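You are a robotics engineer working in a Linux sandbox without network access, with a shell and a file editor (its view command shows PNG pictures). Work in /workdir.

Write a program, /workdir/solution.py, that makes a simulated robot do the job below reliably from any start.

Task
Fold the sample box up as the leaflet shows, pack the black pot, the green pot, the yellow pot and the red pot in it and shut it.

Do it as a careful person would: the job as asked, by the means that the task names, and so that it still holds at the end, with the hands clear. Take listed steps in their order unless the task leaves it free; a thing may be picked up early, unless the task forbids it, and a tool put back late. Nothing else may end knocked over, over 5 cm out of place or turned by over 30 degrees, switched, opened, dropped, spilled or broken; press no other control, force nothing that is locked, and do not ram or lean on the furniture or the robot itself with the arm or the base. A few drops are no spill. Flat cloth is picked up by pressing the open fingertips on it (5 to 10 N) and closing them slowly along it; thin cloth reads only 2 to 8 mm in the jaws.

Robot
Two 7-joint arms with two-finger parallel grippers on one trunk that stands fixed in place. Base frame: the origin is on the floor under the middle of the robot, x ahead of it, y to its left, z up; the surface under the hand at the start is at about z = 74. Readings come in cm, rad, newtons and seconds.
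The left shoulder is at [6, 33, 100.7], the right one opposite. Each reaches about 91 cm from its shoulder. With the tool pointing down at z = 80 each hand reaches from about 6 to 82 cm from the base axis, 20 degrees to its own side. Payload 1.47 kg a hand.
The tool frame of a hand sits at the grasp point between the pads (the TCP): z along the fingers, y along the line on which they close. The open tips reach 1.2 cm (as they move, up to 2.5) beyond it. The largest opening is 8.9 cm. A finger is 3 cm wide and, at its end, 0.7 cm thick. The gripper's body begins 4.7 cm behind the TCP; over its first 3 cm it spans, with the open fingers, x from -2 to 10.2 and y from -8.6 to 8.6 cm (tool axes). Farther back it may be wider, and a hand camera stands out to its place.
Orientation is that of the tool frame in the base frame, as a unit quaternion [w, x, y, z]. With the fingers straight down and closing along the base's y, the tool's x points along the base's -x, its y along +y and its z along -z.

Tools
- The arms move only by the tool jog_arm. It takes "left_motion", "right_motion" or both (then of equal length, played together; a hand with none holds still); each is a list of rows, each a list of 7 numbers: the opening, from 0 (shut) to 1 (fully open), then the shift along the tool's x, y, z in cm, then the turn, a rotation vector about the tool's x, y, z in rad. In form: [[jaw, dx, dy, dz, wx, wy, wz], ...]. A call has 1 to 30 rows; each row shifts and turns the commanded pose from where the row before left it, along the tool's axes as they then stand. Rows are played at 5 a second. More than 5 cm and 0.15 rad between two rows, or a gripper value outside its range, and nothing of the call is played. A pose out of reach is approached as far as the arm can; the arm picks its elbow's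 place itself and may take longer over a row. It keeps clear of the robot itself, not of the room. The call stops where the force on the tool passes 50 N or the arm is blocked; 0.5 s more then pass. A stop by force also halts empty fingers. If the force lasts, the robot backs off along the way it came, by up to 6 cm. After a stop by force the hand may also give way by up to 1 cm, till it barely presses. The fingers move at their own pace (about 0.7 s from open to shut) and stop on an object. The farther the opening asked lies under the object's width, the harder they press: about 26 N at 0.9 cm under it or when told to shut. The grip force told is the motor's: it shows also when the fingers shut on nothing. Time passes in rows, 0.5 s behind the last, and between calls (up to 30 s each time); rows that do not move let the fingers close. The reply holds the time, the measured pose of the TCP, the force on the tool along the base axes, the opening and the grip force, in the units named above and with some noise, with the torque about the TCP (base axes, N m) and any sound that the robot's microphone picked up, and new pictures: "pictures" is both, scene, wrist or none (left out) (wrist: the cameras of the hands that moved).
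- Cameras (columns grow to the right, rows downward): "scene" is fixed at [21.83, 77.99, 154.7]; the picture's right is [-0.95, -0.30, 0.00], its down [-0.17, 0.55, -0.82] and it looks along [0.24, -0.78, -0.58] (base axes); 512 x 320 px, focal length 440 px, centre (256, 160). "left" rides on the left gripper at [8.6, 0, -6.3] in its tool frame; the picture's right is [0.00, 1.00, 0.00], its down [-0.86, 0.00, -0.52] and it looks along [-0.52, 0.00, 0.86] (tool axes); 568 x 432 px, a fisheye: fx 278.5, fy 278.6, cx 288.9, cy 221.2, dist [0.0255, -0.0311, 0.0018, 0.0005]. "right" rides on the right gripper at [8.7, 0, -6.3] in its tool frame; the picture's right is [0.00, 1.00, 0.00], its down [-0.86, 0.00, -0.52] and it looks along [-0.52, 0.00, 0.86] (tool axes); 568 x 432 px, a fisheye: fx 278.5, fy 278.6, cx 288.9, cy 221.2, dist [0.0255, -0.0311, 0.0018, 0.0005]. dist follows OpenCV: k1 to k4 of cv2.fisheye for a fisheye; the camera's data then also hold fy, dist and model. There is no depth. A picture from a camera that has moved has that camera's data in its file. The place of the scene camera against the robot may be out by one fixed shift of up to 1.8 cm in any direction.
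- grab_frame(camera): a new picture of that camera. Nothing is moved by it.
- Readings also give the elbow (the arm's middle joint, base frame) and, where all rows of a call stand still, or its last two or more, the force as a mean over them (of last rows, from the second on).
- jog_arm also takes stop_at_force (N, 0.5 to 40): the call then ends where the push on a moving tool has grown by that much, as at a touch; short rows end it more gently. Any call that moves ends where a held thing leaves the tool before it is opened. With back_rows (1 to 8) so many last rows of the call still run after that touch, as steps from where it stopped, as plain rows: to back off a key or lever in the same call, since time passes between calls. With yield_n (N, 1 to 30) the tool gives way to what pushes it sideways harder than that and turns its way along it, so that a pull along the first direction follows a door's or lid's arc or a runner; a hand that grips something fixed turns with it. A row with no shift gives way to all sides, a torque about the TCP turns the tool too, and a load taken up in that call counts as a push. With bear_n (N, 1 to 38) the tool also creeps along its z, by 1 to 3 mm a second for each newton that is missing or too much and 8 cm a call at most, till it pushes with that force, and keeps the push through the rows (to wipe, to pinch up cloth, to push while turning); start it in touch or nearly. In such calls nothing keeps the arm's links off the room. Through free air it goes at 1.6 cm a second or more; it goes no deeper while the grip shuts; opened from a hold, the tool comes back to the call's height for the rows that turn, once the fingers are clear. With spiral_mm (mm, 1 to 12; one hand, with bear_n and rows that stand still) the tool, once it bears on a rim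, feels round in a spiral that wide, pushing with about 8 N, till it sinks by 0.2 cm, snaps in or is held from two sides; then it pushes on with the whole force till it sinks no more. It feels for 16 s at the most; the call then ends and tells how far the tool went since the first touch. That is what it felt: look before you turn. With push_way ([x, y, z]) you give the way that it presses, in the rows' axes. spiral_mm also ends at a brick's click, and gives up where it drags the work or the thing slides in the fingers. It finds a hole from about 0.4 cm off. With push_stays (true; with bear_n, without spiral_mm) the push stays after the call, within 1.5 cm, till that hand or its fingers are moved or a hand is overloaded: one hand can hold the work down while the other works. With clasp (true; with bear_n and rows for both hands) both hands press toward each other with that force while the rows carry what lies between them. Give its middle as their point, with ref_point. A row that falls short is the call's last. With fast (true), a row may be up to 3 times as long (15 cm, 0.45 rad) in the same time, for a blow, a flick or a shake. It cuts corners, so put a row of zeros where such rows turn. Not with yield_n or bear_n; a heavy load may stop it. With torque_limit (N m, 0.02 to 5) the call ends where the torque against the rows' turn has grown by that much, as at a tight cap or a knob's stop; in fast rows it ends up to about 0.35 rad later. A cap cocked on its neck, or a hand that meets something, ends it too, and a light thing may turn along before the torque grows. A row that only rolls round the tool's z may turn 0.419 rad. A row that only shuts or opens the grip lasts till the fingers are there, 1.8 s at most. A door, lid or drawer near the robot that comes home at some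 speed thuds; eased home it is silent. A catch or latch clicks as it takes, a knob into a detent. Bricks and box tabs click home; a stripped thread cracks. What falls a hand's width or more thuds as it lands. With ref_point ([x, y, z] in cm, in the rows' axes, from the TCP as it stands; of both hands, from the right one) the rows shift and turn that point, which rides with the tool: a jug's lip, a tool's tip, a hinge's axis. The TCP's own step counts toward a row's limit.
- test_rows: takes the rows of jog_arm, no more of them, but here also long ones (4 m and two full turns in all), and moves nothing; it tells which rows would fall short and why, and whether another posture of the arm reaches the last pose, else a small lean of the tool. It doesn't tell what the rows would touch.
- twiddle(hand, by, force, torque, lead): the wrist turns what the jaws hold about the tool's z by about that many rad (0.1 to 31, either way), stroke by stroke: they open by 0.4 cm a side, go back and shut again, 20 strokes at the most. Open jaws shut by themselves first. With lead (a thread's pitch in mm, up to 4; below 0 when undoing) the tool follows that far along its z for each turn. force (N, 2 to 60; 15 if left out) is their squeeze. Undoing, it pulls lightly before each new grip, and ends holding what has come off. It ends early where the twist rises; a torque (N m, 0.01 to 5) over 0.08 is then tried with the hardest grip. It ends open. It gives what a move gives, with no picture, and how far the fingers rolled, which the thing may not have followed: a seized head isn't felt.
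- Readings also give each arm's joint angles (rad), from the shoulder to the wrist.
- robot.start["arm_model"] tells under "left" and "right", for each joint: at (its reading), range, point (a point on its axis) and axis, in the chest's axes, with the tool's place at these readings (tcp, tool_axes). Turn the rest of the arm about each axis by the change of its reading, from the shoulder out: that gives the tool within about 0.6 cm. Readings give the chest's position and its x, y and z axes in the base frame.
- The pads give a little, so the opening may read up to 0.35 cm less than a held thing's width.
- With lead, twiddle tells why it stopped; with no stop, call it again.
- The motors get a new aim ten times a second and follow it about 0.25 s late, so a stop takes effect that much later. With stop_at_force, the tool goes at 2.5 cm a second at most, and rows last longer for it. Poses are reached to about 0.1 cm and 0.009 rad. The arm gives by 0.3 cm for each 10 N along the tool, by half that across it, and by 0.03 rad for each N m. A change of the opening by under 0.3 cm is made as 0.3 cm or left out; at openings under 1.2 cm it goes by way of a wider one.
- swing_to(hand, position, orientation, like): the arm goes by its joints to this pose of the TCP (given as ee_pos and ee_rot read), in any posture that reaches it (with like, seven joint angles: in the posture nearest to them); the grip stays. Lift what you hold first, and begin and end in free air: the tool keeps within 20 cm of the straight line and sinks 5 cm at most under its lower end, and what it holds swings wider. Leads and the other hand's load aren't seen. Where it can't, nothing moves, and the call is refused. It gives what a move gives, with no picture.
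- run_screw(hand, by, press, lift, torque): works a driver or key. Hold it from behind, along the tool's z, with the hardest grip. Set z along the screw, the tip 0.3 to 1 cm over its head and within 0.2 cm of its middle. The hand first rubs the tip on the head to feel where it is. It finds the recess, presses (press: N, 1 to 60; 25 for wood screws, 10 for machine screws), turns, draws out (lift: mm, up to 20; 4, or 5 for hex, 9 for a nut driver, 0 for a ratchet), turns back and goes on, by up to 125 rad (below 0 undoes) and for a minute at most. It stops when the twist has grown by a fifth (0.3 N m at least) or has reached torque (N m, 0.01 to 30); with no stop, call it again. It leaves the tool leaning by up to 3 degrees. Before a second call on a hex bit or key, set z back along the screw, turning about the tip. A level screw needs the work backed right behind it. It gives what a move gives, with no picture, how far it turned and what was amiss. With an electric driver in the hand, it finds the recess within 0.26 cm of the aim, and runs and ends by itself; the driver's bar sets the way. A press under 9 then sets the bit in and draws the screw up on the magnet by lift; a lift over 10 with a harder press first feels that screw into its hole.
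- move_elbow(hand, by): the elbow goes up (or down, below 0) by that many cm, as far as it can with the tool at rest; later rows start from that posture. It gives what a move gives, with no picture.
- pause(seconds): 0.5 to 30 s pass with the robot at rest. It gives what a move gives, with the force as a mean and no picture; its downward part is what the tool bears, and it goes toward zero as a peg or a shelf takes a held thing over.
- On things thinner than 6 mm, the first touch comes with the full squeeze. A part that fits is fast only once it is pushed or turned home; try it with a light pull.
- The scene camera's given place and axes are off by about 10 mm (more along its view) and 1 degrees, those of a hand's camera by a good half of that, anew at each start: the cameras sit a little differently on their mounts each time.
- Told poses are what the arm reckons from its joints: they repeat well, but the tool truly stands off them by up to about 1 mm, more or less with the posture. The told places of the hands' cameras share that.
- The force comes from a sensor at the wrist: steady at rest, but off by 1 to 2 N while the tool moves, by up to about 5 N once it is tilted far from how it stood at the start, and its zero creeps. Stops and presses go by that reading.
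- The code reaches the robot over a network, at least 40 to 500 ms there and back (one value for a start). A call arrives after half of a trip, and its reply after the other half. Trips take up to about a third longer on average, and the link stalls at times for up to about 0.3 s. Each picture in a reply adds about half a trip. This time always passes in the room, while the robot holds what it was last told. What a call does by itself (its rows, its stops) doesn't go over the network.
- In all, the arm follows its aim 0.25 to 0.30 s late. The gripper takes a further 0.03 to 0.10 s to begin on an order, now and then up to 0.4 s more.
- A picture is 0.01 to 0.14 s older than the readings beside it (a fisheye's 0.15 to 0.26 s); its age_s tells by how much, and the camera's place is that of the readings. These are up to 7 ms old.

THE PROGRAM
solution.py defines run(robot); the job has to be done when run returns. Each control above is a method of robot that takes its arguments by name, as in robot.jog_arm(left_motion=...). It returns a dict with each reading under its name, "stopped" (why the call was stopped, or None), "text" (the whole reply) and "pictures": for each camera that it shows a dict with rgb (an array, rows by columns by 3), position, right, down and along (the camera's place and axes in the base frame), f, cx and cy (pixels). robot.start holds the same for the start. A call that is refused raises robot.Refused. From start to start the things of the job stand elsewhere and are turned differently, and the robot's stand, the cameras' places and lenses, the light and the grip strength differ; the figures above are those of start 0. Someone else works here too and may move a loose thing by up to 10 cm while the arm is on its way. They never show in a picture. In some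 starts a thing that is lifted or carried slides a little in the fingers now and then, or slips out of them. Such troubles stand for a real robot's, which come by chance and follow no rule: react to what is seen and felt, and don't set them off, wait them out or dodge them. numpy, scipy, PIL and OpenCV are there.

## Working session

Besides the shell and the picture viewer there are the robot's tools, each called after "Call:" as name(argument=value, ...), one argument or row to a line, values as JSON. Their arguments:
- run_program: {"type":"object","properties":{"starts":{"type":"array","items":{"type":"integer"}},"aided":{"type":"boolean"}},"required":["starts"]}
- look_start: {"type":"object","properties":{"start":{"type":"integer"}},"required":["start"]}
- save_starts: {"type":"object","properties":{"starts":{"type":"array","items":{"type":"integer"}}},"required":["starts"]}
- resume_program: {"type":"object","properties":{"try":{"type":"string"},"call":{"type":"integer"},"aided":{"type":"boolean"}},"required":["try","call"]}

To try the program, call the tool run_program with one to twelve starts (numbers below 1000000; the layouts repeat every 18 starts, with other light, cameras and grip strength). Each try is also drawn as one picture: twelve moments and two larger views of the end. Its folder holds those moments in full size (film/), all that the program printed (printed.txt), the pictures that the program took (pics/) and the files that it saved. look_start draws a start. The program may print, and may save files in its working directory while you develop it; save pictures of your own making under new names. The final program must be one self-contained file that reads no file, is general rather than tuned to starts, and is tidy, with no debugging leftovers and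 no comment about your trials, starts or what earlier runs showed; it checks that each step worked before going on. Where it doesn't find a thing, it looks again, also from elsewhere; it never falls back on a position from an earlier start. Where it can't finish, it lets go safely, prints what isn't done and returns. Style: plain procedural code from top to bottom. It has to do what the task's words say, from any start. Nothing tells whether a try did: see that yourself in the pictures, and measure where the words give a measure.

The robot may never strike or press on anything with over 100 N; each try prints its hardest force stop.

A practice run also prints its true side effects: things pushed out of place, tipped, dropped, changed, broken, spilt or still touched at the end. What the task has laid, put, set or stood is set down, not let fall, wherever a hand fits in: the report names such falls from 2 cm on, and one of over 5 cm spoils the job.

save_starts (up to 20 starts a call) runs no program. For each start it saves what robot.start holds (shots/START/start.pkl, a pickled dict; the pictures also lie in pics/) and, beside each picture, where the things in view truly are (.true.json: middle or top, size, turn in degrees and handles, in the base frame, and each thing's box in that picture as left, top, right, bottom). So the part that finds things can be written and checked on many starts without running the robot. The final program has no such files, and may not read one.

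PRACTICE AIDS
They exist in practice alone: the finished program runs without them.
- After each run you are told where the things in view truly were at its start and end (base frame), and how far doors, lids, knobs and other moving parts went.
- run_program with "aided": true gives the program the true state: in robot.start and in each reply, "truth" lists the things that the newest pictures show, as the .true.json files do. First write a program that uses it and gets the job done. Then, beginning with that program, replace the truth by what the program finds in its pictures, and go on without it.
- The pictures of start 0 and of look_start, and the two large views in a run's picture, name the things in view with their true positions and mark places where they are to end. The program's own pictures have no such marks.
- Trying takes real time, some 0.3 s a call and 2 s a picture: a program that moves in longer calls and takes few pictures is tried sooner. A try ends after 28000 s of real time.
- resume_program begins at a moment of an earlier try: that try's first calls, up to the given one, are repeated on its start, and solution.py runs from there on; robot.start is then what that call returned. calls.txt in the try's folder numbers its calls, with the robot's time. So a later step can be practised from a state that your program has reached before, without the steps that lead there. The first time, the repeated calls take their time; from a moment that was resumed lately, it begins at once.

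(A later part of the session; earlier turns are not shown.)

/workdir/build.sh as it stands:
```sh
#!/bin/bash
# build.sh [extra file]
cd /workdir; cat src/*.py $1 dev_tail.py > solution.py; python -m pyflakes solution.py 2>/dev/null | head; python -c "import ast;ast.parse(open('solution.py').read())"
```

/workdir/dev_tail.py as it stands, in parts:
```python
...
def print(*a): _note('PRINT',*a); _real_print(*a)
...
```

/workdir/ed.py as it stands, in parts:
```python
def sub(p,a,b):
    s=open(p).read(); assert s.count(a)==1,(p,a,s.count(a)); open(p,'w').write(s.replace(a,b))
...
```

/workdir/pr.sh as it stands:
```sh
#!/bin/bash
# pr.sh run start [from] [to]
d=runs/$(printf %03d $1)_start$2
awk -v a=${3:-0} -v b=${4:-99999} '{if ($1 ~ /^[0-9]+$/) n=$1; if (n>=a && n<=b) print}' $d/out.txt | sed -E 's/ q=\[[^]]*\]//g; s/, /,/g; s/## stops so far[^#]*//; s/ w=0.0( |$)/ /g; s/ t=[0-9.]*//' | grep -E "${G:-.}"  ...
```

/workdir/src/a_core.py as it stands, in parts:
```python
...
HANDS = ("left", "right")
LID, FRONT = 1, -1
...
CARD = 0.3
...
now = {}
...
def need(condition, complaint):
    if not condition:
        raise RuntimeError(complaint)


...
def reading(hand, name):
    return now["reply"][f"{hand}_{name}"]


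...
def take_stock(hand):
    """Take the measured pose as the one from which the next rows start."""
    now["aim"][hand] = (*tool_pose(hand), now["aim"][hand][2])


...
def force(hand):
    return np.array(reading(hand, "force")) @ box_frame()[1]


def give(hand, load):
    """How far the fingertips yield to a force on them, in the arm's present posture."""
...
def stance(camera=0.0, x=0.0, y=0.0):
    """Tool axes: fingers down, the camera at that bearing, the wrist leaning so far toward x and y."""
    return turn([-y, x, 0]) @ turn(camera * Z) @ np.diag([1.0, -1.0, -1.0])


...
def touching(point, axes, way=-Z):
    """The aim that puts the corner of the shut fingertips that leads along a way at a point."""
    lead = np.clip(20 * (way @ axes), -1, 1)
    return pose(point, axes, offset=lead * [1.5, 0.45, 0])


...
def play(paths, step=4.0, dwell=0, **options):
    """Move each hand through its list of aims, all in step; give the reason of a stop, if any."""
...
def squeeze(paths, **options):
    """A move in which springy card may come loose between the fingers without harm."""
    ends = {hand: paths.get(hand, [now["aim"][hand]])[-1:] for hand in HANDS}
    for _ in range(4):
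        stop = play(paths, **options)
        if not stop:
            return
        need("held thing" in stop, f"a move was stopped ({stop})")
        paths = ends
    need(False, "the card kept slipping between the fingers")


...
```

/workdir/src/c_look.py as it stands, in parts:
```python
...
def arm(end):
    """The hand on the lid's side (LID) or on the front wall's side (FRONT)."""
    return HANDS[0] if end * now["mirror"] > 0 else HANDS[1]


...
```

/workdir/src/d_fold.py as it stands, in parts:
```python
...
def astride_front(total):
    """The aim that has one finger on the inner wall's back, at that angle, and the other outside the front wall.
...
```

Call:
resume_program(
  try="072_start309",
  call=156,
  aided=true,
)

```text
start 309: the program ran to its end; ended at 424 s after 3 calls; force stops 0; side effects: sb box is still touched; sb box front is still touched; sb box inner is still touched; picture: runs/073_start309/film.png
truly, at the start (base frame, cm): sample box middle [35.7, -0.2, 74.1], turned -160.0 degrees; black pot middle [55.9, 1.4, 75.2], turned 150.0 degrees; sample box inside top [35.7, -0.4, 74.3], turned -160.0 degrees; green pot middle [58.6, 11.6, 75.2], turned -14.0 degrees; yellow pot middle [54.5, 21.3, 75.2], turned 19.0 degrees; red pot middle [58.2, -12.2, 75.2], turned 171.0 degrees; sample box left front ear middle [41.8, 14.0, 74.1], turned to -0.0 degrees (shut 90.0, open 0.0); sample box back wall middle [39.5, -10.8, 74.1], turned to -0.0 degrees (shut 90.0, open 0.0); sample box left back ear middle [49.6, -7.0, 74.1], turned to 0.0 degrees (shut 90.0, open 0.0); sample box lid middle [43.2, -20.8, 74.1], turned to 0.0 degrees (shut 90.0, open 0.0); sample box left lid wing middle [52.4, -17.8,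 74.1], turned to 0.0 degrees (shut 90.0, open 0.0); sample box left side middle [45.7, 3.5, 74.1], turned to -0.0 degrees (shut 90.0, open 0.0); sample box right back ear middle [29.5, -14.4, 74.1], turned to 0.0 degrees (shut 90.0, open 0.0); sample box inner wall middle [29.8, 15.7, 74.1], turned to -0.0 degrees (shut 90.0, open 0.0); sample box wall top middle [30.8, 13.0, 74.1], turned to -0.0 degrees (shut 90.0, open 0.0); sample box right lid wing middle [34.3, -24.5, 74.1], turned to 0.0 degrees (shut 90.0, open 0.0)
truly, at the end (base frame, cm): sample box middle [39.5, 1.9, 74.1], turned -180.0 degrees; black pot middle [56.7, -4.1, 75.2], turned 150.0 degrees; sample box inside top [39.5, 1.7, 74.3], turned -180.0 degrees; green pot middle [58.6, 11.6, 75.2], turned -14.0 degrees; yellow pot middle [54.5, 21.3, 75.2], turned 19.0 degrees; red pot middle [58.2, -12.2, 75.2], turned 171.0 degrees; sample box left front ear middle [44.8, 10.2, 76.8], turned to 90.0 degrees (shut 90.0, open 0.0); sample box inner wall middle [39.5, 9.9, 77.1], turned to 121.4 degrees (shut 90.0, open 0.0); sample box front wall middle [39.5, 10.5, 76.7], turned to 90.5 degrees (shut 90.0, open 0.0); sample box wall top middle [39.5, 10.2, 79.4], turned to 57.9 degrees (shut 90.0, open 0.0); sample box right back ear middle [34.2, -6.4, 76.8], turned to 91.6 degrees (shut 90.0, open 0.0); sample box left back ear middle [44.9, -6.3, 76.8], turned to 91.0 degrees (shut 90.0, open 0.0); sample box back wall middle [39.6, -9.3, 74.2], turned to 0.4 degrees (shut 90.0, open 0.0); sample box right side middle [31.3, 1.9, 76.7], turned to 87.6 degrees (shut 90.0, open 0.0); sample box left side middle [47.8, 1.9, 76.7], turned to 88.4 degrees (shut 90.0, open 0.0); sample box right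 front ear middle [34.2, 10.2, 76.8], turned to 90.0 degrees (shut 90.0, open 0.0)
truly, parts that move: sample box left front ear turns from 90 (shut) to 0 (open) degrees: -0 at the start, -27.9 to 162.1 on the way, 90 at the end; sample box back wall turns from 90 (shut) to 0 (open) degrees: -0 at the start, -0.3 to 0.4 on the way, 0.4 at the end; sample box left back ear turns from 90 (shut) to 0 (open) degrees: 0 at the start, -27.9 to 162.9 on the way, 91 at the end; sample box lid turns from 90 (shut) to 0 (open) degrees: 0 at the start, -0.3 to 0.2 on the way, -0.2 at the end; sample box left lid wing turns from 90 (shut) to 0 (open) degrees: 0 at the start, 0 to 0 on the way, 0 at the end; sample box left side turns from 90 (shut) to 0 (open) degrees: -0 at the start, -0 to 146.7 on the way, 88.4 at the end; sample box right back ear turns from 90 (shut) to 0 (open) degrees: 0 at the start, -17.1 to 163.9 on the way, 91.6 at the end; sample box inner wall turns from 90 (shut) to 0 (open) degrees: -0 at the start, -0 to 128.3 on the way, 121.4 at the end
```

```bash
cd /workdir && cat > tmp/x.py <<'F'
def _go(robot):
    hand,helper=arm(FRONT),arm(LID)
    position, axes, _ = astride_front(270)
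    V={'old':[(0, 2.4), (0.1, 1.9), (0.2, 1.4), (0.4, 0.3)],
       'slow':[(0,2.7),(0,2.7),(0, 2.4),(0,2.4),(0.05,2.05),(0.05,2.05), (0.1, 1.7),(0.1,1.7), (0.2, 1.35),(0.2,1.35), (0.4, 0.3)],
       'norise':[(0, 2.4), (0, 1.9), (0, 1.4), (0, 0.3)]}
    for k in range(8):
        for name,strokes in V.items():
            take_stock(helper)
            ax=stance(90,0,20)
            for d in (10,20,30):
                play({helper:[touching(np.array([0,4,CARD])-give(helper,d*Z),ax)]},step=0.35)
            d=30
            for _ in range(4):
                play({helper:[touching(np.array([0,4,CARD])-give(helper,d*Z),ax)]},step=0.35,dwell=2)
                s=42-np.linalg.norm(force(helper))
                if abs(s)<1.5: break
                d+=0.7*s
            for _ in range(3):
                if not play({hand:[astride_front(250)]},step=0.5,dwell=3): break
            f0=np.linalg.norm(force(helper))
            stop=play({hand: [(position + rise * Z, axes, opening) for rise, opening in strokes]}, dwell=3)
            print(name,round(f0),reading(hand,'grip_width'),(stop or '')[:50],now['clicks'])
RESUME=('/workdir/runs/072_start309/log.pkl',156,_go)
F
./build.sh tmp/x.py
```

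```text
(no output)
```

Call:
resume_program(
  try="072_start309",
  call=156,
  aided=true,
)

```text
start 309: the program ran to its end; ended at 684 s after 173 calls; force stops 20, the hardest at 56 N; side effects: sb box is still touched; sb box front is still touched; sb box inner is still touched; picture: runs/074_start309/film.png
truly, at the start (base frame, cm): sample box middle [35.7, -0.2, 74.1], turned -160.0 degrees; black pot middle [55.9, 1.4, 75.2], turned 150.0 degrees; sample box inside top [35.7, -0.4, 74.3], turned -160.0 degrees; green pot middle [58.6, 11.6, 75.2], turned -14.0 degrees; yellow pot middle [54.5, 21.3, 75.2], turned 19.0 degrees; red pot middle [58.2, -12.2, 75.2], turned 171.0 degrees; sample box left front ear middle [41.8, 14.0, 74.1], turned to -0.0 degrees (shut 90.0, open 0.0); sample box back wall middle [39.5, -10.8, 74.1], turned to -0.0 degrees (shut 90.0, open 0.0); sample box left back ear middle [49.6, -7.0, 74.1], turned to 0.0 degrees (shut 90.0, open 0.0); sample box lid middle [43.2, -20.8, 74.1], turned to 0.0 degrees (shut 90.0, open 0.0); sample box left lid wing middle [52.4, -17.8, 74.1], turned to 0.0 degrees (shut 90.0, open 0.0); sample box left side middle [45.7, 3.5, 74.1], turned to -0.0 degrees (shut 90.0, open 0.0); sample box right back ear middle [29.5, -14.4, 74.1], turned to 0.0 degrees (shut 90.0, open 0.0); sample box inner wall middle [29.8, 15.7, 74.1], turned to -0.0 degrees (shut 90.0, open 0.0); sample box wall top middle [30.8, 13.0, 74.1], turned to -0.0 degrees (shut 90.0, open 0.0); sample box right lid wing middle [34.3, -24.5, 74.1], turned to 0.0 degrees (shut 90.0, open 0.0)
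truly, at the end (base frame, cm): sample box middle [40.1, 2.7, 74.1], turned -180.0 degrees; black pot middle [56.7, -4.1, 75.2], turned 150.0 degrees; sample box inside top [40.1, 2.5, 74.3], turned -180.0 degrees; green pot middle [58.6, 11.6, 75.2], turned -14.0 degrees; yellow pot middle [54.5, 21.3, 75.2], turned 19.0 degrees; red pot middle [58.2, -12.2, 75.2], turned 171.0 degrees; sample box left front ear middle [45.4, 11.0, 76.8], turned to 90.0 degrees (shut 90.0, open 0.0); sample box inner wall middle [40.1, 10.7, 77.1], turned to 120.6 degrees (shut 90.0, open 0.0); sample box front wall middle [40.1, 11.3, 76.7], turned to 90.5 degrees (shut 90.0, open 0.0); sample box wall top middle [40.1, 11.0, 79.4], turned to 58.8 degrees (shut 90.0, open 0.0); sample box right back ear middle [34.7, -5.6, 76.8], turned to 91.3 degrees (shut 90.0, open 0.0); sample box left back ear middle [45.5, -5.6, 76.8], turned to 90.8 degrees (shut 90.0, open 0.0); sample box back wall middle [40.1, -8.6, 74.1], turned to 0.2 degrees (shut 90.0, open 0.0); sample box right side middle [31.8, 2.6, 76.7], turned to 87.6 degrees (shut 90.0, open 0.0); sample box left side middle [48.3, 2.7, 76.7], turned to 88.3 degrees (shut 90.0, open 0.0); sample box right front ear middle [34.7, 11.0, 76.8], turned to 90.0 degrees (shut 90.0, open 0.0)
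truly, parts that move: sample box left front ear turns from 90 (shut) to 0 (open) degrees: -0 at the start, -0 to 90.2 on the way, 90 at the end; sample box back wall turns from 90 (shut) to 0 (open) degrees: -0 at the start, -0 to 0.3 on the way, 0.2 at the end; sample box left back ear turns from 90 (shut) to 0 (open) degrees: 0 at the start, 0 to 91 on the way, 90.8 at the end; sample box lid turns from 90 (shut) to 0 (open) degrees: 0 at the start, 0 to 0 on the way, 0 at the end; sample box left lid wing turns from 90 (shut) to 0 (open) degrees: 0 at the start, 0 to 0 on the way, 0 at the end; sample box left side turns from 90 (shut) to 0 (open) degrees: -0 at the start, -0 to 88.4 on the way, 88.3 at the end; sample box right back ear turns from 90 (shut) to 0 (open) degrees: 0 at the start, 0 to 91.6 on the way, 91.3 at the end; sample box inner wall turns from 90 (shut) to 0 (open) degrees: -0 at the start, -0 to 127 on the way, 120.6 at the end
old 42 0.92  0
slow 41 0.92  0
norise 42 0.92  0
old 43 0.92  0
slow 41 0.92  0
norise 41 0.97  0
old 42 0.92  0
slow 43 0.92  0
norise 42 0.92  0
old 42 0.92  0
slow 41 0.92  0
norise 40 0.97  0
old 40 0.92  0
slow 41 0.92  0
norise 41 0.92  0
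old 41 0.92  0
slow 41 2.76 stopped in row 2 (left hand): the held thing left  0
norise 42 0.92  0
old 42 0.92  0
slow 41 2.76 stopped in row 2 (left hand): the held thing left  0
norise 42 0.92  0
old 41 0.92  0
slow 42 2.76 stopped in row 2 (left hand): the held thing left  0
norise 42 0.92  0
```

```bash
cd /workdir && grep "passed its" runs/074_start309/out.txt | sed -E 's/ q=\[[^]]*\]//g; s/, /,/g' | cut -c1-190 | head -24; W=200 ./pr.sh 74 309 157 175
```

```text
166 t=434.9  | r tip=[-0.05,2.75,0.81] e=[0.2,0.0,0.5] F=[-0.9,0.4,3.9] w=0.0 STOP stopped in row 2 (right hand): the force on the tool passed its limit at 51 N (the readings are from after 
173 t=447.1  | r tip=[-0.09,2.71,0.82] e=[0.1,0.1,0.5] F=[-1.9,1.7,5.7] w=0.0 STOP stopped in row 2 (right hand): the force on the tool passed its limit at 50 N (the readings are from after 
180 t=458.3  | r tip=[-0.09,2.75,0.83] e=[0.1,0.0,0.5] F=[-1.2,1.7,5.4] w=0.0 STOP stopped in row 2 (right hand): the force on the tool passed its limit at 50 N (the readings are from after 
189 t=471.0  | r tip=[-0.12,2.7,0.83] e=[0.1,0.1,0.5] F=[-1.0,0.3,3.6] w=0.0 STOP stopped in row 2 (right hand): the force on the tool passed its limit at 52 N (the readings are from after t
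197 t=484.3  | r tip=[-0.09,2.77,0.83] e=[0.1,-0.0,0.5] F=[-1.0,2.4,6.4] w=0.0 STOP stopped in row 2 (right hand): the force on the tool passed its limit at 52 N (the readings are from after
205 t=495.8  | r tip=[-0.12,2.74,0.8] e=[0.4,0.2,1.0] F=[-2.3,2.0,7.1] w=0.0 STOP stopped in row 2 (right hand): the force on the tool passed its limit at 54 N (the readings are from after t
212 t=506.4  | r tip=[-0.13,2.78,0.8] e=[0.1,-0.0,0.5] F=[-2.0,1.9,7.4] w=0.0 STOP stopped in row 2 (right hand): the force on the tool passed its limit at 51 N (the readings are from after 
220 t=520.2  | r tip=[-0.1,2.8,0.79] e=[0.1,-0.0,0.5] F=[-2.1,2.3,7.7] w=0.0 STOP stopped in row 2 (right hand): the force on the tool passed its limit at 55 N (the readings are from after t
228 t=532.5  | r tip=[-0.12,2.82,0.78] e=[0.1,-0.0,0.5] F=[-1.1,2.1,6.7] w=0.0 STOP stopped in row 2 (right hand): the force on the tool passed its limit at 52 N (the readings are from after
235 t=542.6  | r tip=[-0.11,2.89,0.8] e=[0.1,-0.1,0.5] F=[-2.0,2.2,7.5] w=0.0 STOP stopped in row 2 (right hand): the force on the tool passed its limit at 54 N (the readings are from after 
242 t=554.6  | r tip=[-0.13,2.85,0.81] e=[0.1,-0.1,0.5] F=[-1.3,1.0,5.5] w=0.0 STOP stopped in row 2 (right hand): the force on the tool passed its limit at 51 N (the readings are from after
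248 t=564.1  | r tip=[-0.14,2.82,0.83] e=[0.1,-0.1,0.5] F=[-1.1,1.0,5.3] w=0.0 STOP stopped in row 2 (right hand): the force on the tool passed its limit at 51 N (the readings are from after
254 t=573.4  | r tip=[-0.12,2.85,0.81] e=[0.1,-0.1,0.5] F=[-1.9,1.9,7.9] w=0.0 STOP stopped in row 2 (right hand): the force on the tool passed its limit at 50 N (the readings are from after
260 t=584.1  | r tip=[-0.14,2.9,0.78] e=[0.1,-0.1,0.5] F=[-2.2,1.9,7.7] w=0.0 STOP stopped in row 2 (right hand): the force on the tool passed its limit at 52 N (the readings are from after 
267 t=595.0  | r tip=[-0.17,2.89,0.79] e=[0.1,-0.1,0.5] F=[-1.3,0.6,5.6] w=0.0 STOP stopped in row 2 (right hand): the force on the tool passed its limit at 52 N (the readings are from after
274 t=605.3  | r tip=[-0.23,2.92,0.79] e=[0.0,-0.1,0.5] F=[-1.7,1.3,6.4] w=0.0 STOP stopped in row 2 (right hand): the force on the tool passed its limit at 52 N (the readings are from after
288 t=625.6  | r tip=[-0.22,2.93,0.8] e=[0.0,-0.1,0.5] F=[-1.5,1.0,6.5] w=0.0 STOP stopped in row 2 (right hand): the force on the tool passed its limit at 53 N (the readings are from after 
294 t=634.5  | r tip=[-0.22,2.96,0.79] e=[0.0,-0.2,0.5] F=[-1.8,1.8,7.2] w=0.0 STOP stopped in row 2 (right hand): the force on the tool passed its limit at 53 N (the readings are from after
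309 t=655.7  | r tip=[-0.14,2.99,0.77] e=[0.1,-0.2,0.5] F=[-2.4,2.1,7.8] w=0.0 STOP stopped in row 2 (right hand): the force on the tool passed its limit at 54 N (the readings are from after
317 t=667.3  | r tip=[-0.13,3.06,0.79] e=[0.1,-0.3,0.5] F=[-2.2,1.7,7.1] w=0.0 STOP stopped in row 2 (right hand): the force on the tool passed its limit at 56 N (the readings are from after
157  | r tip=[-0.02,2.76,0.82] e=[0.2,0.0,0.5] F=[-0.4,0.2,3.0] STOP stopped in row 1 (left hand): the held thing left the tool; the commanded pose is now the measured one
158  | r tip=[-0.01,2.75,0.77] e=[0.4,0.2,0.9] F=[-2.5,3.3,23.8] 
159  | r tip=[-0.0,2.75,0.75] e=[0.7,0.3,1.4] F=[-2.4,2.7,34.1] 
160  | r tip=[-0.0,2.75,0.75] e=[0.7,0.3,1.4] F=[-2.3,2.5,34.1] 
161  | r tip=[-0.01,2.75,0.75] e=[0.8,0.4,1.7] F=[-1.5,1.8,39.8] 
162  | r tip=[-0.01,2.75,0.75] e=[0.8,0.5,1.8] F=[-1.6,1.9,39.9] 
163  | r tip=[-0.01,2.75,0.75] e=[0.9,0.5,1.8] F=[-2.2,2.5,42.5] 
164  | l tip=[3.96,-7.31,1.14] e=[-0.1,-0.2,0.0] F=[0.9,2.7,0.3] w=2.72
165  | l tip=[3.93,-8.23,1.07] e=[-0.1,-0.2,-0.3] F=[3.0,4.3,-4.7] w=0.92
PRINT old 42 0.92  0
166  | r tip=[-0.05,2.75,0.81] e=[0.2,0.0,0.5] F=[-0.9,0.4,3.9] STOP stopped in row 2 (right hand): the force on the tool passed its limit at 51 N (the readings are from after the
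167  | r tip=[-0.07,2.72,0.78] e=[0.4,0.2,1.0] F=[-2.7,3.7,25.1] 
168  | r tip=[-0.06,2.73,0.78] e=[0.6,0.4,1.5] F=[-2.5,2.8,35.2] 
169  | r tip=[-0.06,2.72,0.78] e=[0.6,0.4,1.5] F=[-2.4,2.9,35.0] 
170  | r tip=[-0.06,2.72,0.78] e=[0.7,0.4,1.7] F=[-2.9,1.4,41.0] 
171  | l tip=[4.09,-7.51,1.12] e=[0.1,-0.0,0.0] F=[0.6,0.8,1.1] w=2.76
172  | l tip=[4.0,-8.26,1.14] e=[0.0,-0.1,-0.3] F=[0.7,4.9,0.1] w=0.92
PRINT slow 41 0.92  0
173  | r tip=[-0.09,2.71,0.82] e=[0.1,0.1,0.5] F=[-1.9,1.7,5.7] STOP stopped in row 2 (right hand): the force on the tool passed its limit at 50 N (the readings are from after the
174  | r tip=[-0.09,2.71,0.78] e=[0.4,0.2,1.0] F=[-5.5,4.2,28.6] 
175  | r tip=[-0.09,2.71,0.77] e=[0.6,0.4,1.4] F=[-4.0,2.1,35.5] 
```

```bash
cd /workdir && cat ed.py && python - <<'E'
exec(open('ed.py').read())
sub(A,'''    """A move in which springy card may come loose between the fingers without harm."""
    ends = {hand: paths.get(hand, [now["aim"][hand]])[-1:] for hand in HANDS}
    for _ in range(4):
        stop = play(paths, **options)
        if not stop:
            return
        need("held thing" in stop, f"a move was stopped ({stop})")
        paths = ends
''','''    """A move in which springy card may come loose between the fingers, or jolt the resting hand, without harm."""
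    ends = {hand: paths.get(hand, [now["aim"][hand]])[-1:] for hand in HANDS}
    for _ in range(4):
        stop = play(paths, **options)
        if not stop:
            return
        need("held thing" in stop or not any(f"{hand} hand" in stop for hand in paths), f"a move was stopped ({stop})")
        paths, options = ends, {**options, "step": 0.5}
''')
E
./build.sh; awk 'length>120' src/*.py; grep -h "STOP" runs/07[012]*/out.txt | sed -E 's/.*STOP //; s/row [0-9]+/row N/' | cut -c1-80 | sort | uniq -c
```

```text
def sub(p,a,b):
    s=open(p).read(); assert s.count(a)==1,(p,a,s.count(a)); open(p,'w').write(s.replace(a,b))
def between(p,a,b,new):
    s=open(p).read(); i=s.index(a); j=s.index(b,i) if b else len(s); open(p,'w').write(s[:i]+new+s[j:])
A,B,C,D,E,F=[f'/workdir/src/{n}.py' for n in ('a_core','b_vision','c_look','d_fold','e_pots','f_run')]
     12 stopped in row N (left hand): the force on the tool changed by as much as was as
      2 stopped in row N (left hand): the force on the tool passed its limit at 50 N (th
      8 stopped in row N (left hand): the held thing left the tool; the commanded pose i
     26 stopped in row N (right hand): the force on the tool changed by as much as was a
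      2 stopped in row N (right hand): the force on the tool passed its limit at 50 N (t
     13 stopped in row N (right hand): the held thing left the tool; the commanded pose 
```

Call:
run_program(
  starts=[318,319,320,321,322,323,324,325,327,337,338,341],
  aided=true,
)

```text
start 318: the program ran to its end; ended at 907 s after 329 calls; force stops 0; side effects: none; picture: runs/075_start318/film.png
truly, at the start (base frame, cm): sample box middle [39.5, -10.8, 74.1], turned -15.0 degrees; black pot middle [61.7, 2.3, 75.2], turned -49.0 degrees; sample box inside top [39.6, -10.6, 74.3], turned -15.0 degrees; green pot middle [59.2, 19.3, 75.2], turned -84.0 degrees; yellow pot middle [63.2, -13.3, 75.2], turned -148.0 degrees; red pot middle [58.0, -23.8, 75.2], turned -73.0 degrees; sample box lid middle [45.2, 10.4, 74.1], turned to 0.0 degrees (shut 90.0, open 0.0); sample box right front ear middle [46.9, -24.4, 74.1], turned to -0.0 degrees (shut 90.0, open 0.0); sample box lid flap middle [47.8, 20.3, 74.1], turned to 0.0 degrees (shut 90.0, open 0.0); sample box left lid wing middle [35.9, 13.2, 74.1], turned to 0.0 degrees (shut 90.0, open 0.0); sample box right lid wing middle [54.6, 8.2, 74.1], turned to 0.0 degrees (shut 90.0, open 0.0); sample box back wall middle [42.4, 0.1, 74.1], turned to -0.0 degrees (shut 90.0, open 0.0); sample box left back ear middle [32.1, 2.8, 74.1], turned to 0.0 degrees (shut 90.0, open 0.0); sample box right side middle [49.9, -13.6, 74.1], turned to -0.0 degrees (shut 90.0, open 0.0); sample box wall top middle [35.9, -24.4, 74.1], turned to -0.0 degrees (shut 90.0, open 0.0); sample box inner wall middle [35.1, -27.2, 74.1], turned to -0.0 degrees (shut 90.0, open 0.0)
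truly, at the end (base frame, cm): sample box inside top [39.6, -5.9, 74.3], turned 1.0 degrees; sample box wall top middle [39.7, -14.4, 79.3], turned to 88.3 degrees (shut 90.0, open 0.0); sample box front wall middle [39.7, -14.7, 76.7], turned to 89.4 degrees (shut 90.0, open 0.0); sample box inner wall middle [39.7, -14.0, 76.8], turned to 90.9 degrees (shut 90.0, open 0.0); sample box lid flap middle [39.7, -13.6, 76.5], turned to 85.1 degrees (shut 90.0, open 0.0); sample box lid middle [39.6, -5.3, 78.9], turned to 94.6 degrees (shut 90.0, open 0.0); sample box left lid wing middle [32.0, -5.7, 76.9], turned to 92.9 degrees (shut 90.0, open 0.0); sample box left side middle [31.5, -6.1, 76.7], turned to 89.7 degrees (shut 90.0, open 0.0); sample box right lid wing middle [47.2, -5.5, 76.9], turned to 93.9 degrees (shut 90.0, open 0.0); sample box right side middle [47.8, -6.0, 76.7], turned to 89.7 degrees (shut 90.0, open 0.0); sample box back wall middle [39.5, 2.7, 76.7], turned to 87.7 degrees (shut 90.0, open 0.0)
truly, parts that move: sample box lid turns from 90 (shut) to 0 (open) degrees: 0 at the start, -0.4 to 94.6 on the way, 94.6 at the end; sample box right front ear turns from 90 (shut) to 0 (open) degrees: -0 at the start, -27.1 to 161.3 on the way, 89.6 at the end; sample box lid flap turns from 90 (shut) to 0 (open) degrees: 0 at the start, 0 to 120.4 on the way, 85.1 at the end; sample box left lid wing turns from 90 (shut) to 0 (open) degrees: 0 at the start, -0.1 to 161.4 on the way, 92.9 at the end; sample box right lid wing turns from 90 (shut) to 0 (open) degrees: 0 at the start, 0 to 163.3 on the way, 93.9 at the end; sample box back wall turns from 90 (shut) to 0 (open) degrees: -0 at the start, -1.1 to 90.5 on the way, 87.7 at the end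; sample box left back ear turns from 90 (shut) to 0 (open) degrees: 0 at the start, -25.7 to 165.3 on the way, 92.5 at the end; sample box right side turns from 90 (shut) to 0 (open) degrees: -0 at the start, -0 to 145.9 on the way, 89.7 at the end
The box is folded, packed and shut.

start 319: the program ran to its end; ended at 979 s after 394 calls; force stops 0; side effects: none; picture: runs/075_start319/film.png
truly, at the start (base frame, cm): sample box middle [36.3, -13.9, 74.1], turned -162.0 degrees; black pot middle [43.8, 9.2, 75.2], turned 62.0 degrees; sample box inside top [36.4, -14.0, 74.3], turned -162.0 degrees; green pot middle [50.7, 16.6, 75.2], turned 127.0 degrees; yellow pot middle [57.4, -2.9, 75.2], turned -96.0 degrees; red pot middle [56.7, -14.2, 75.2], turned 106.0 degrees; sample box back wall middle [39.9, -24.5, 74.1], turned to -0.0 degrees (shut 90.0, open 0.0); sample box left back ear middle [50.0, -21.1, 74.1], turned to 0.0 degrees (shut 90.0, open 0.0); sample box left side middle [46.5, -10.5, 74.1], turned to -0.0 degrees (shut 90.0, open 0.0); sample box left front ear middle [42.9, 0.2, 74.1], turned to -0.0 degrees (shut 90.0, open 0.0); sample box right back ear middle [29.7, -27.8, 74.1], turned to 0.0 degrees (shut 90.0, open 0.0); sample box right side middle [26.2, -17.2, 74.1], turned to -0.0 degrees (shut 90.0, open 0.0); sample box lid middle [43.3, -34.7, 74.1], turned to 0.0 degrees (shut 90.0, open 0.0); sample box left lid wing middle [52.6, -31.9, 74.1], turned to 0.0 degrees (shut 90.0, open 0.0); sample box front wall middle [32.8, -3.2, 74.1], turned to -0.0 degrees (shut 90.0, open 0.0); sample box inner wall middle [31.0, 2.2, 74.1], turned to -0.0 degrees (shut 90.0, open 0.0)
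truly, at the end (base frame, cm): sample box inside top [40.0, 3.8, 74.3], turned -180.0 degrees; sample box wall top middle [39.9, 12.3, 79.3], turned to 87.7 degrees (shut 90.0, open 0.0); sample box front wall middle [39.9, 12.7, 76.7], turned to 89.4 degrees (shut 90.0, open 0.0); sample box inner wall middle [39.9, 12.0, 76.8], turned to 91.5 degrees (shut 90.0, open 0.0); sample box lid flap middle [39.9, 11.5, 76.5], turned to 85.3 degrees (shut 90.0, open 0.0); sample box lid middle [40.0, 3.3, 78.9], turned to 94.5 degrees (shut 90.0, open 0.0); sample box right lid wing middle [32.5, 3.5, 76.9], turned to 96.1 degrees (shut 90.0, open 0.0); sample box right side middle [31.8, 3.9, 76.7], turned to 89.7 degrees (shut 90.0, open 0.0); sample box left lid wing middle [47.6, 3.6, 76.9], turned to 93.2 degrees (shut 90.0, open 0.0); sample box left side middle [48.1, 4.0, 76.7], turned to 89.7 degrees (shut 90.0, open 0.0); sample box back wall middle [40.0, -4.8, 76.7], turned to 87.8 degrees (shut 90.0, open 0.0); sample box leaflet middle [73.5, -4.1, 87.3], turned -93.0 degrees
truly, parts that move: sample box back wall turns from 90 (shut) to 0 (open) degrees: -0 at the start, -0.9 to 90.5 on the way, 87.8 at the end; sample box left back ear turns from 90 (shut) to 0 (open) degrees: 0 at the start, -25.6 to 163 on the way, 91 at the end; sample box left side turns from 90 (shut) to 0 (open) degrees: -0 at the start, -0 to 145.4 on the way, 89.7 at the end; sample box left front ear turns from 90 (shut) to 0 (open) degrees: -0 at the start, -25.7 to 162.3 on the way, 89.6 at the end; sample box right back ear turns from 90 (shut) to 0 (open) degrees: 0 at the start, -22.7 to 164.3 on the way, 91.6 at the end; sample box right side turns from 90 (shut) to 0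 (open) degrees: -0 at the start, -0.1 to 144.3 on the way, 89.7 at the end; sample box lid turns from 90 (shut) to 0 (open) degrees: 0 at the start, -1.3 to 94.5 on the way, 94.5 at the end; sample box left lid wing turns from 90 (shut) to 0 (open) degrees: 0 at the start, 0 to 161.8 on the way, 93.2 at the end
put_aside: the black pot was not caught
The box is folded, packed and shut.

start 320: the program ran to its end; ended at 939 s after 364 calls; force stops 0; side effects: none; picture: runs/075_start320/film.png
truly, at the start (base frame, cm): sample box middle [50.5, -0.4, 74.1], turned 39.0 degrees; black pot middle [69.9, 11.7, 75.2], turned -139.0 degrees; sample box inside top [50.4, -0.3, 74.3], turned 39.0 degrees; green pot middle [70.6, 4.1, 75.2], turned 155.0 degrees; yellow pot middle [74.0, -8.3, 75.2], turned 20.0 degrees; red pot middle [71.5, -14.5, 75.2], turned -86.0 degrees; sample box right back ear middle [51.8, 15.0, 74.1], turned to 0.0 degrees (shut 90.0, open 0.0); sample box right lid wing middle [44.1, 23.0, 74.1], turned to 0.0 degrees (shut 90.0, open 0.0); sample box left front ear middle [49.2, -15.9, 74.1], turned to -0.0 degrees (shut 90.0, open 0.0); sample box back wall middle [43.4, 8.4, 74.1], turned to -0.0 degrees (shut 90.0, open 0.0); sample box lid middle [36.7, 16.7, 74.1], turned to -0.0 degrees (shut 90.0, open 0.0); sample box inner wall middle [61.1, -13.6, 74.1], turned to -0.0 degrees (shut 90.0, open 0.0); sample box wall top middle [59.3, -11.4, 74.1], turned to -0.0 degrees (shut 90.0, open 0.0); sample box right side middle [58.8, 6.3, 74.1], turned to -0.0 degrees (shut 90.0, open 0.0); sample box front wall middle [57.5, -9.1, 74.1], turned to -0.0 degrees (shut 90.0, open 0.0); sample box lid flap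 middle [30.3, 24.7, 74.1], turned to -0.0 degrees (shut 90.0, open 0.0)
truly, at the end (base frame, cm): sample box inside top [49.4, -5.9, 74.3], turned 0.0 degrees; sample box wall top middle [49.3, -14.5, 79.3], turned to 87.9 degrees (shut 90.0, open 0.0); sample box front wall middle [49.3, -14.8, 76.7], turned to 89.4 degrees (shut 90.0, open 0.0); sample box inner wall middle [49.3, -14.1, 76.8], turned to 91.3 degrees (shut 90.0, open 0.0); sample box lid flap middle [49.4, -13.6, 76.5], turned to 85.1 degrees (shut 90.0, open 0.0); sample box lid middle [49.4, -5.4, 78.9], turned to 94.6 degrees (shut 90.0, open 0.0); sample box left lid wing middle [41.8, -5.6, 76.9], turned to 92.6 degrees (shut 90.0, open 0.0); sample box left side middle [41.3, -6.0, 76.7], turned to 89.7 degrees (shut 90.0, open 0.0); sample box right lid wing middle [56.9, -5.7, 76.9], turned to 95.2 degrees (shut 90.0, open 0.0); sample box right side middle [57.6, -6.2, 76.7], turned to 89.7 degrees (shut 90.0, open 0.0); sample box back wall middle [49.5, 2.6, 76.7], turned to 87.7 degrees (shut 90.0, open 0.0)
truly, parts that move: sample box right back ear turns from 90 (shut) to 0 (open) degrees: 0 at the start, -20.9 to 162.2 on the way, 90.2 at the end; sample box right lid wing turns from 90 (shut) to 0 (open) degrees: 0 at the start, 0 to 166 on the way, 95.2 at the end; sample box left front ear turns from 90 (shut) to 0 (open) degrees: -0 at the start, -24.1 to 162.8 on the way, 89.6 at the end; sample box back wall turns from 90 (shut) to 0 (open) degrees: -0 at the start, -1 to 90.5 on the way, 87.7 at the end; sample box lid turns from 90 (shut) to 0 (open) degrees: -0 at the start, -0.6 to 94.6 on the way, 94.6 at the end; sample box inner wall turns from 90 (shut) to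 0 (open) degrees: -0 at the start, -0 to 130.3 on the way, 91.3 at the end; sample box wall top turns from 90 (shut) to 0 (open) degrees: -0 at the start, -0 to 89.7 on the way, 87.9 at the end; sample box right side turns from 90 (shut) to 0 (open) degrees: -0 at the start, -0 to 143.7 on the way, 89.7 at the end
pack_pot: the black pot was not caught
The box is folded, packed and shut.

start 321: the program ran to its end; ended at 983 s after 346 calls; force stops 0; side effects: none; picture: runs/075_start321/film.png
truly, at the start (base frame, cm): sample box middle [36.5, 7.3, 74.1], turned -9.0 degrees; black pot middle [56.6, 15.7, 75.2], turned -123.0 degrees; sample box inside top [36.6, 7.5, 74.3], turned -9.0 degrees; green pot middle [62.5, 5.8, 75.2], turned 178.0 degrees; yellow pot middle [63.5, 27.3, 75.2], turned 17.0 degrees; red pot middle [59.7, -6.1, 75.2], turned 116.0 degrees; sample box wall top middle [34.3, -6.6, 74.1], turned to -0.0 degrees (shut 90.0, open 0.0); sample box front wall middle [34.7, -3.8, 74.1], turned to -0.0 degrees (shut 90.0, open 0.0); sample box inner wall middle [33.8, -9.4, 74.1], turned to -0.0 degrees (shut 90.0, open 0.0); sample box right front ear middle [45.3, -5.5, 74.1], turned to -0.0 degrees (shut 90.0, open 0.0); sample box back wall middle [38.3, 18.4, 74.1], turned to -0.0 degrees (shut 90.0, open 0.0); sample box lid middle [40.1, 29.0, 74.1], turned to 0.0 degrees (shut 90.0, open 0.0); sample box right back ear middle [48.9, 16.6, 74.1], turned to 0.0 degrees (shut 90.0, open 0.0); sample box right lid wing middle [49.7, 27.7, 74.1], turned to 0.0 degrees (shut 90.0, open 0.0); sample box right side middle [47.1, 5.6, 74.1], turned to -0.0 degrees (shut 90.0, open 0.0); sample box left back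 ear middle [27.8, 20.1, 74.1], turned to 0.0 degrees (shut 90.0, open 0.0)
truly, at the end (base frame, cm): sample box middle [39.9, -2.0, 74.1], turned 0.0 degrees; sample box inside top [39.9, -1.9, 74.3], turned 0.0 degrees; sample box wall top middle [40.0, -10.4, 79.3], turned to 84.6 degrees (shut 90.0, open 0.0); sample box inner wall middle [40.0, -10.0, 76.8], turned to 94.5 degrees (shut 90.0, open 0.0); sample box front wall middle [40.0, -10.7, 76.7], turned to 89.5 degrees (shut 90.0, open 0.0); sample box lid flap middle [40.0, -9.6, 76.5], turned to 85.2 degrees (shut 90.0, open 0.0); sample box lid middle [39.9, -1.4, 78.9], turned to 94.6 degrees (shut 90.0, open 0.0); sample box left lid wing middle [32.4, -1.6, 76.9], turned to 93.5 degrees (shut 90.0, open 0.0); sample box left side middle [31.8, -2.1, 76.7], turned to 89.7 degrees (shut 90.0, open 0.0); sample box right lid wing middle [47.5, -1.6, 76.9], turned to 94.5 degrees (shut 90.0, open 0.0); sample box right side middle [48.1, -2.0, 76.7], turned to 89.7 degrees (shut 90.0, open 0.0); sample box back wall middle [39.9, 6.7, 76.7], turned to 87.8 degrees (shut 90.0, open 0.0)
truly, parts that move: sample box wall top turns from 90 (shut) to 0 (open) degrees: -0 at the start, -0 to 86.4 on the way, 84.6 at the end; sample box front wall turns from 90 (shut) to 0 (open) degrees: -0 at the start, -0.2 to 90.6 on the way, 89.5 at the end; sample box inner wall turns from 90 (shut) to 0 (open) degrees: -0 at the start, -0 to 132 on the way, 94.5 at the end; sample box right front ear turns from 90 (shut) to 0 (open) degrees: -0 at the start, -24.8 to 163.5 on the way, 89.6 at the end; sample box back wall turns from 90 (shut) to 0 (open) degrees: -0 at the start, -0.9 to 90.5 on the way, 87.8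 at the end; sample box lid turns from 90 (shut) to 0 (open) degrees: 0 at the start, -0.5 to 94.6 on the way, 94.6 at the end; sample box right back ear turns from 90 (shut) to 0 (open) degrees: 0 at the start, -24.8 to 162.6 on the way, 90.9 at the end; sample box right lid wing turns from 90 (shut) to 0 (open) degrees: 0 at the start, 0 to 163.9 on the way, 94.5 at the end
The box is folded, packed and shut.

start 322: the program ran to its end; ended at 845 s after 347 calls; force stops 0; side effects: none; picture: runs/075_start322/film.png
truly, at the start (base frame, cm): sample box middle [50.8, -6.3, 74.1], turned 13.0 degrees; black pot middle [65.7, 23.7, 75.2], turned -81.0 degrees; sample box inside top [50.7, -6.1, 74.3], turned 13.0 degrees; green pot middle [69.6, 4.1, 75.2], turned -91.0 degrees; yellow pot middle [73.1, -9.9, 75.2], turned -38.0 degrees; red pot middle [76.0, -18.0, 75.2], turned -143.0 degrees; sample box lid middle [45.7, 15.1, 74.1], turned to 0.0 degrees (shut 90.0, open 0.0); sample box left lid wing middle [36.2, 13.1, 74.1], turned to 0.0 degrees (shut 90.0, open 0.0); sample box back wall middle [48.2, 4.7, 74.1], turned to -0.0 degrees (shut 90.0, open 0.0); sample box right lid wing middle [55.0, 17.6, 74.1], turned to 0.0 degrees (shut 90.0, open 0.0); sample box lid flap middle [43.3, 25.0, 74.1], turned to 0.0 degrees (shut 90.0, open 0.0); sample box left front ear middle [43.0, -19.7, 74.1], turned to -0.0 degrees (shut 90.0, open 0.0); sample box left back ear middle [37.8, 2.1, 74.1], turned to 0.0 degrees (shut 90.0, open 0.0); sample box right back ear middle [58.6, 7.1, 74.1], turned to 0.0 degrees (shut 90.0, open 0.0); sample box wall top middle [54.0, -20.0, 74.1], turned to -0.0 degrees (shut 90.0, open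 0.0); sample box left side middle [40.3, -8.7, 74.1], turned to -0.0 degrees (shut 90.0, open 0.0)
truly, at the end (base frame, cm): sample box inside top [49.0, -7.8, 74.3], turned -1.0 degrees; sample box wall top middle [48.9, -16.3, 79.3], turned to 87.9 degrees (shut 90.0, open 0.0); sample box front wall middle [48.9, -16.6, 76.7], turned to 89.4 degrees (shut 90.0, open 0.0); sample box inner wall middle [48.9, -15.9, 76.8], turned to 91.3 degrees (shut 90.0, open 0.0); sample box lid flap middle [49.0, -15.5, 76.5], turned to 85.1 degrees (shut 90.0, open 0.0); sample box lid middle [49.0, -7.2, 78.9], turned to 94.6 degrees (shut 90.0, open 0.0); sample box left lid wing middle [41.4, -7.4, 76.9], turned to 91.6 degrees (shut 90.0, open 0.0); sample box left side middle [40.9, -7.9, 76.7], turned to 89.7 degrees (shut 90.0, open 0.0); sample box right lid wing middle [56.6, -7.6, 76.9], turned to 93.0 degrees (shut 90.0, open 0.0); sample box right side middle [57.2, -8.0, 76.7], turned to 89.7 degrees (shut 90.0, open 0.0); sample box back wall middle [49.1, 0.8, 76.7], turned to 87.7 degrees (shut 90.0, open 0.0)
truly, parts that move: sample box lid turns from 90 (shut) to 0 (open) degrees: 0 at the start, -0.4 to 94.6 on the way, 94.6 at the end; sample box left lid wing turns from 90 (shut) to 0 (open) degrees: 0 at the start, -0.1 to 160.2 on the way, 91.6 at the end; sample box back wall turns from 90 (shut) to 0 (open) degrees: -0 at the start, -1.1 to 90.5 on the way, 87.7 at the end; sample box right lid wing turns from 90 (shut) to 0 (open) degrees: 0 at the start, 0 to 163 on the way, 93 at the end; sample box lid flap turns from 90 (shut) to 0 (open) degrees: 0 at the start, 0 to 120.9 on the way, 85.1 at the end; sample box left front ear turns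 from 90 (shut) to 0 (open) degrees: -0 at the start, -21.3 to 163.8 on the way, 89.6 at the end; sample box left back ear turns from 90 (shut) to 0 (open) degrees: 0 at the start, -21.3 to 164.7 on the way, 91.7 at the end; sample box right back ear turns from 90 (shut) to 0 (open) degrees: 0 at the start, -27 to 161.2 on the way, 90.1 at the end
pack_pot: the green pot was not caught
The box is folded, packed and shut.

start 323: the program ran to its end; ended at 983 s after 366 calls; force stops 0; side effects: none; picture: runs/075_start323/film.png
truly, at the start (base frame, cm): sample box middle [44.5, -11.1, 74.1], turned 153.0 degrees; black pot middle [51.6, 14.6, 75.2], turned -137.0 degrees; sample box inside top [44.4, -11.2, 74.3], turned 153.0 degrees; green pot middle [66.6, -2.3, 75.2], turned 9.0 degrees; yellow pot middle [47.0, 28.6, 75.2], turned 152.0 degrees; red pot middle [65.7, -13.6, 75.2], turned 30.0 degrees; sample box right front ear middle [40.0, 3.8, 74.1], turned to -0.0 degrees (shut 90.0, open 0.0); sample box inner wall middle [52.1, 4.1, 74.1], turned to -0.0 degrees (shut 90.0, open 0.0); sample box wall top middle [50.8, 1.5, 74.1], turned to -0.0 degrees (shut 90.0, open 0.0); sample box front wall middle [49.6, -1.0, 74.1], turned to -0.0 degrees (shut 90.0, open 0.0); sample box back wall middle [39.5, -21.1, 74.1], turned to -0.0 degrees (shut 90.0, open 0.0); sample box left back ear middle [49.1, -25.9, 74.1], turned to 0.0 degrees (shut 90.0, open 0.0); sample box left side middle [54.1, -15.9, 74.1], turned to -0.0 degrees (shut 90.0, open 0.0); sample box right back ear middle [30.0, -16.3, 74.1], turned to 0.0 degrees (shut 90.0, open 0.0); sample box right side middle [34.9, -6.3, 74.1], turned to -0.0 degrees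 (shut 90.0, open 0.0); sample box lid middle [34.7, -30.7, 74.1], turned to 0.0 degrees (shut 90.0, open 0.0)
truly, at the end (base frame, cm): sample box inside top [39.2, 5.8, 74.3], turned -179.0 degrees; sample box wall top middle [39.1, 14.4, 79.3], turned to 87.5 degrees (shut 90.0, open 0.0); sample box front wall middle [39.1, 14.7, 76.7], turned to 89.4 degrees (shut 90.0, open 0.0); sample box inner wall middle [39.1, 14.0, 76.8], turned to 91.7 degrees (shut 90.0, open 0.0); sample box lid flap middle [39.1, 13.5, 76.5], turned to 85.3 degrees (shut 90.0, open 0.0); sample box lid middle [39.2, 5.3, 78.9], turned to 94.5 degrees (shut 90.0, open 0.0); sample box right lid wing middle [31.7, 5.5, 76.9], turned to 94.1 degrees (shut 90.0, open 0.0); sample box right side middle [31.1, 5.9, 76.7], turned to 89.7 degrees (shut 90.0, open 0.0); sample box left lid wing middle [46.8, 5.7, 76.9], turned to 93.6 degrees (shut 90.0, open 0.0); sample box left side middle [47.4, 6.1, 76.7], turned to 89.7 degrees (shut 90.0, open 0.0); sample box back wall middle [39.3, -2.7, 76.7], turned to 87.8 degrees (shut 90.0, open 0.0)
truly, parts that move: sample box right front ear turns from 90 (shut) to 0 (open) degrees: -0 at the start, -21.2 to 163.5 on the way, 89.6 at the end; sample box inner wall turns from 90 (shut) to 0 (open) degrees: -0 at the start, -0 to 131.2 on the way, 91.7 at the end; sample box wall top turns from 90 (shut) to 0 (open) degrees: -0 at the start, -0 to 89.5 on the way, 87.5 at the end; sample box front wall turns from 90 (shut) to 0 (open) degrees: -0 at the start, -0.2 to 90.6 on the way, 89.4 at the end; sample box back wall turns from 90 (shut) to 0 (open) degrees: -0 at the start, -0.6 to 90.5 on the way, 87.8 at the end; sample box left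 back ear turns from 90 (shut) to 0 (open) degrees: 0 at the start, -26.3 to 163.9 on the way, 91.6 at the end; sample box left side turns from 90 (shut) to 0 (open) degrees: -0 at the start, -0 to 145.6 on the way, 89.7 at the end; sample box right back ear turns from 90 (shut) to 0 (open) degrees: 0 at the start, -21.1 to 162.4 on the way, 90.9 at the end
The box is folded, packed and shut.

start 324: the program ran to its end; ended at 899 s after 355 calls; force stops 0; side effects: none; picture: runs/075_start324/film.png
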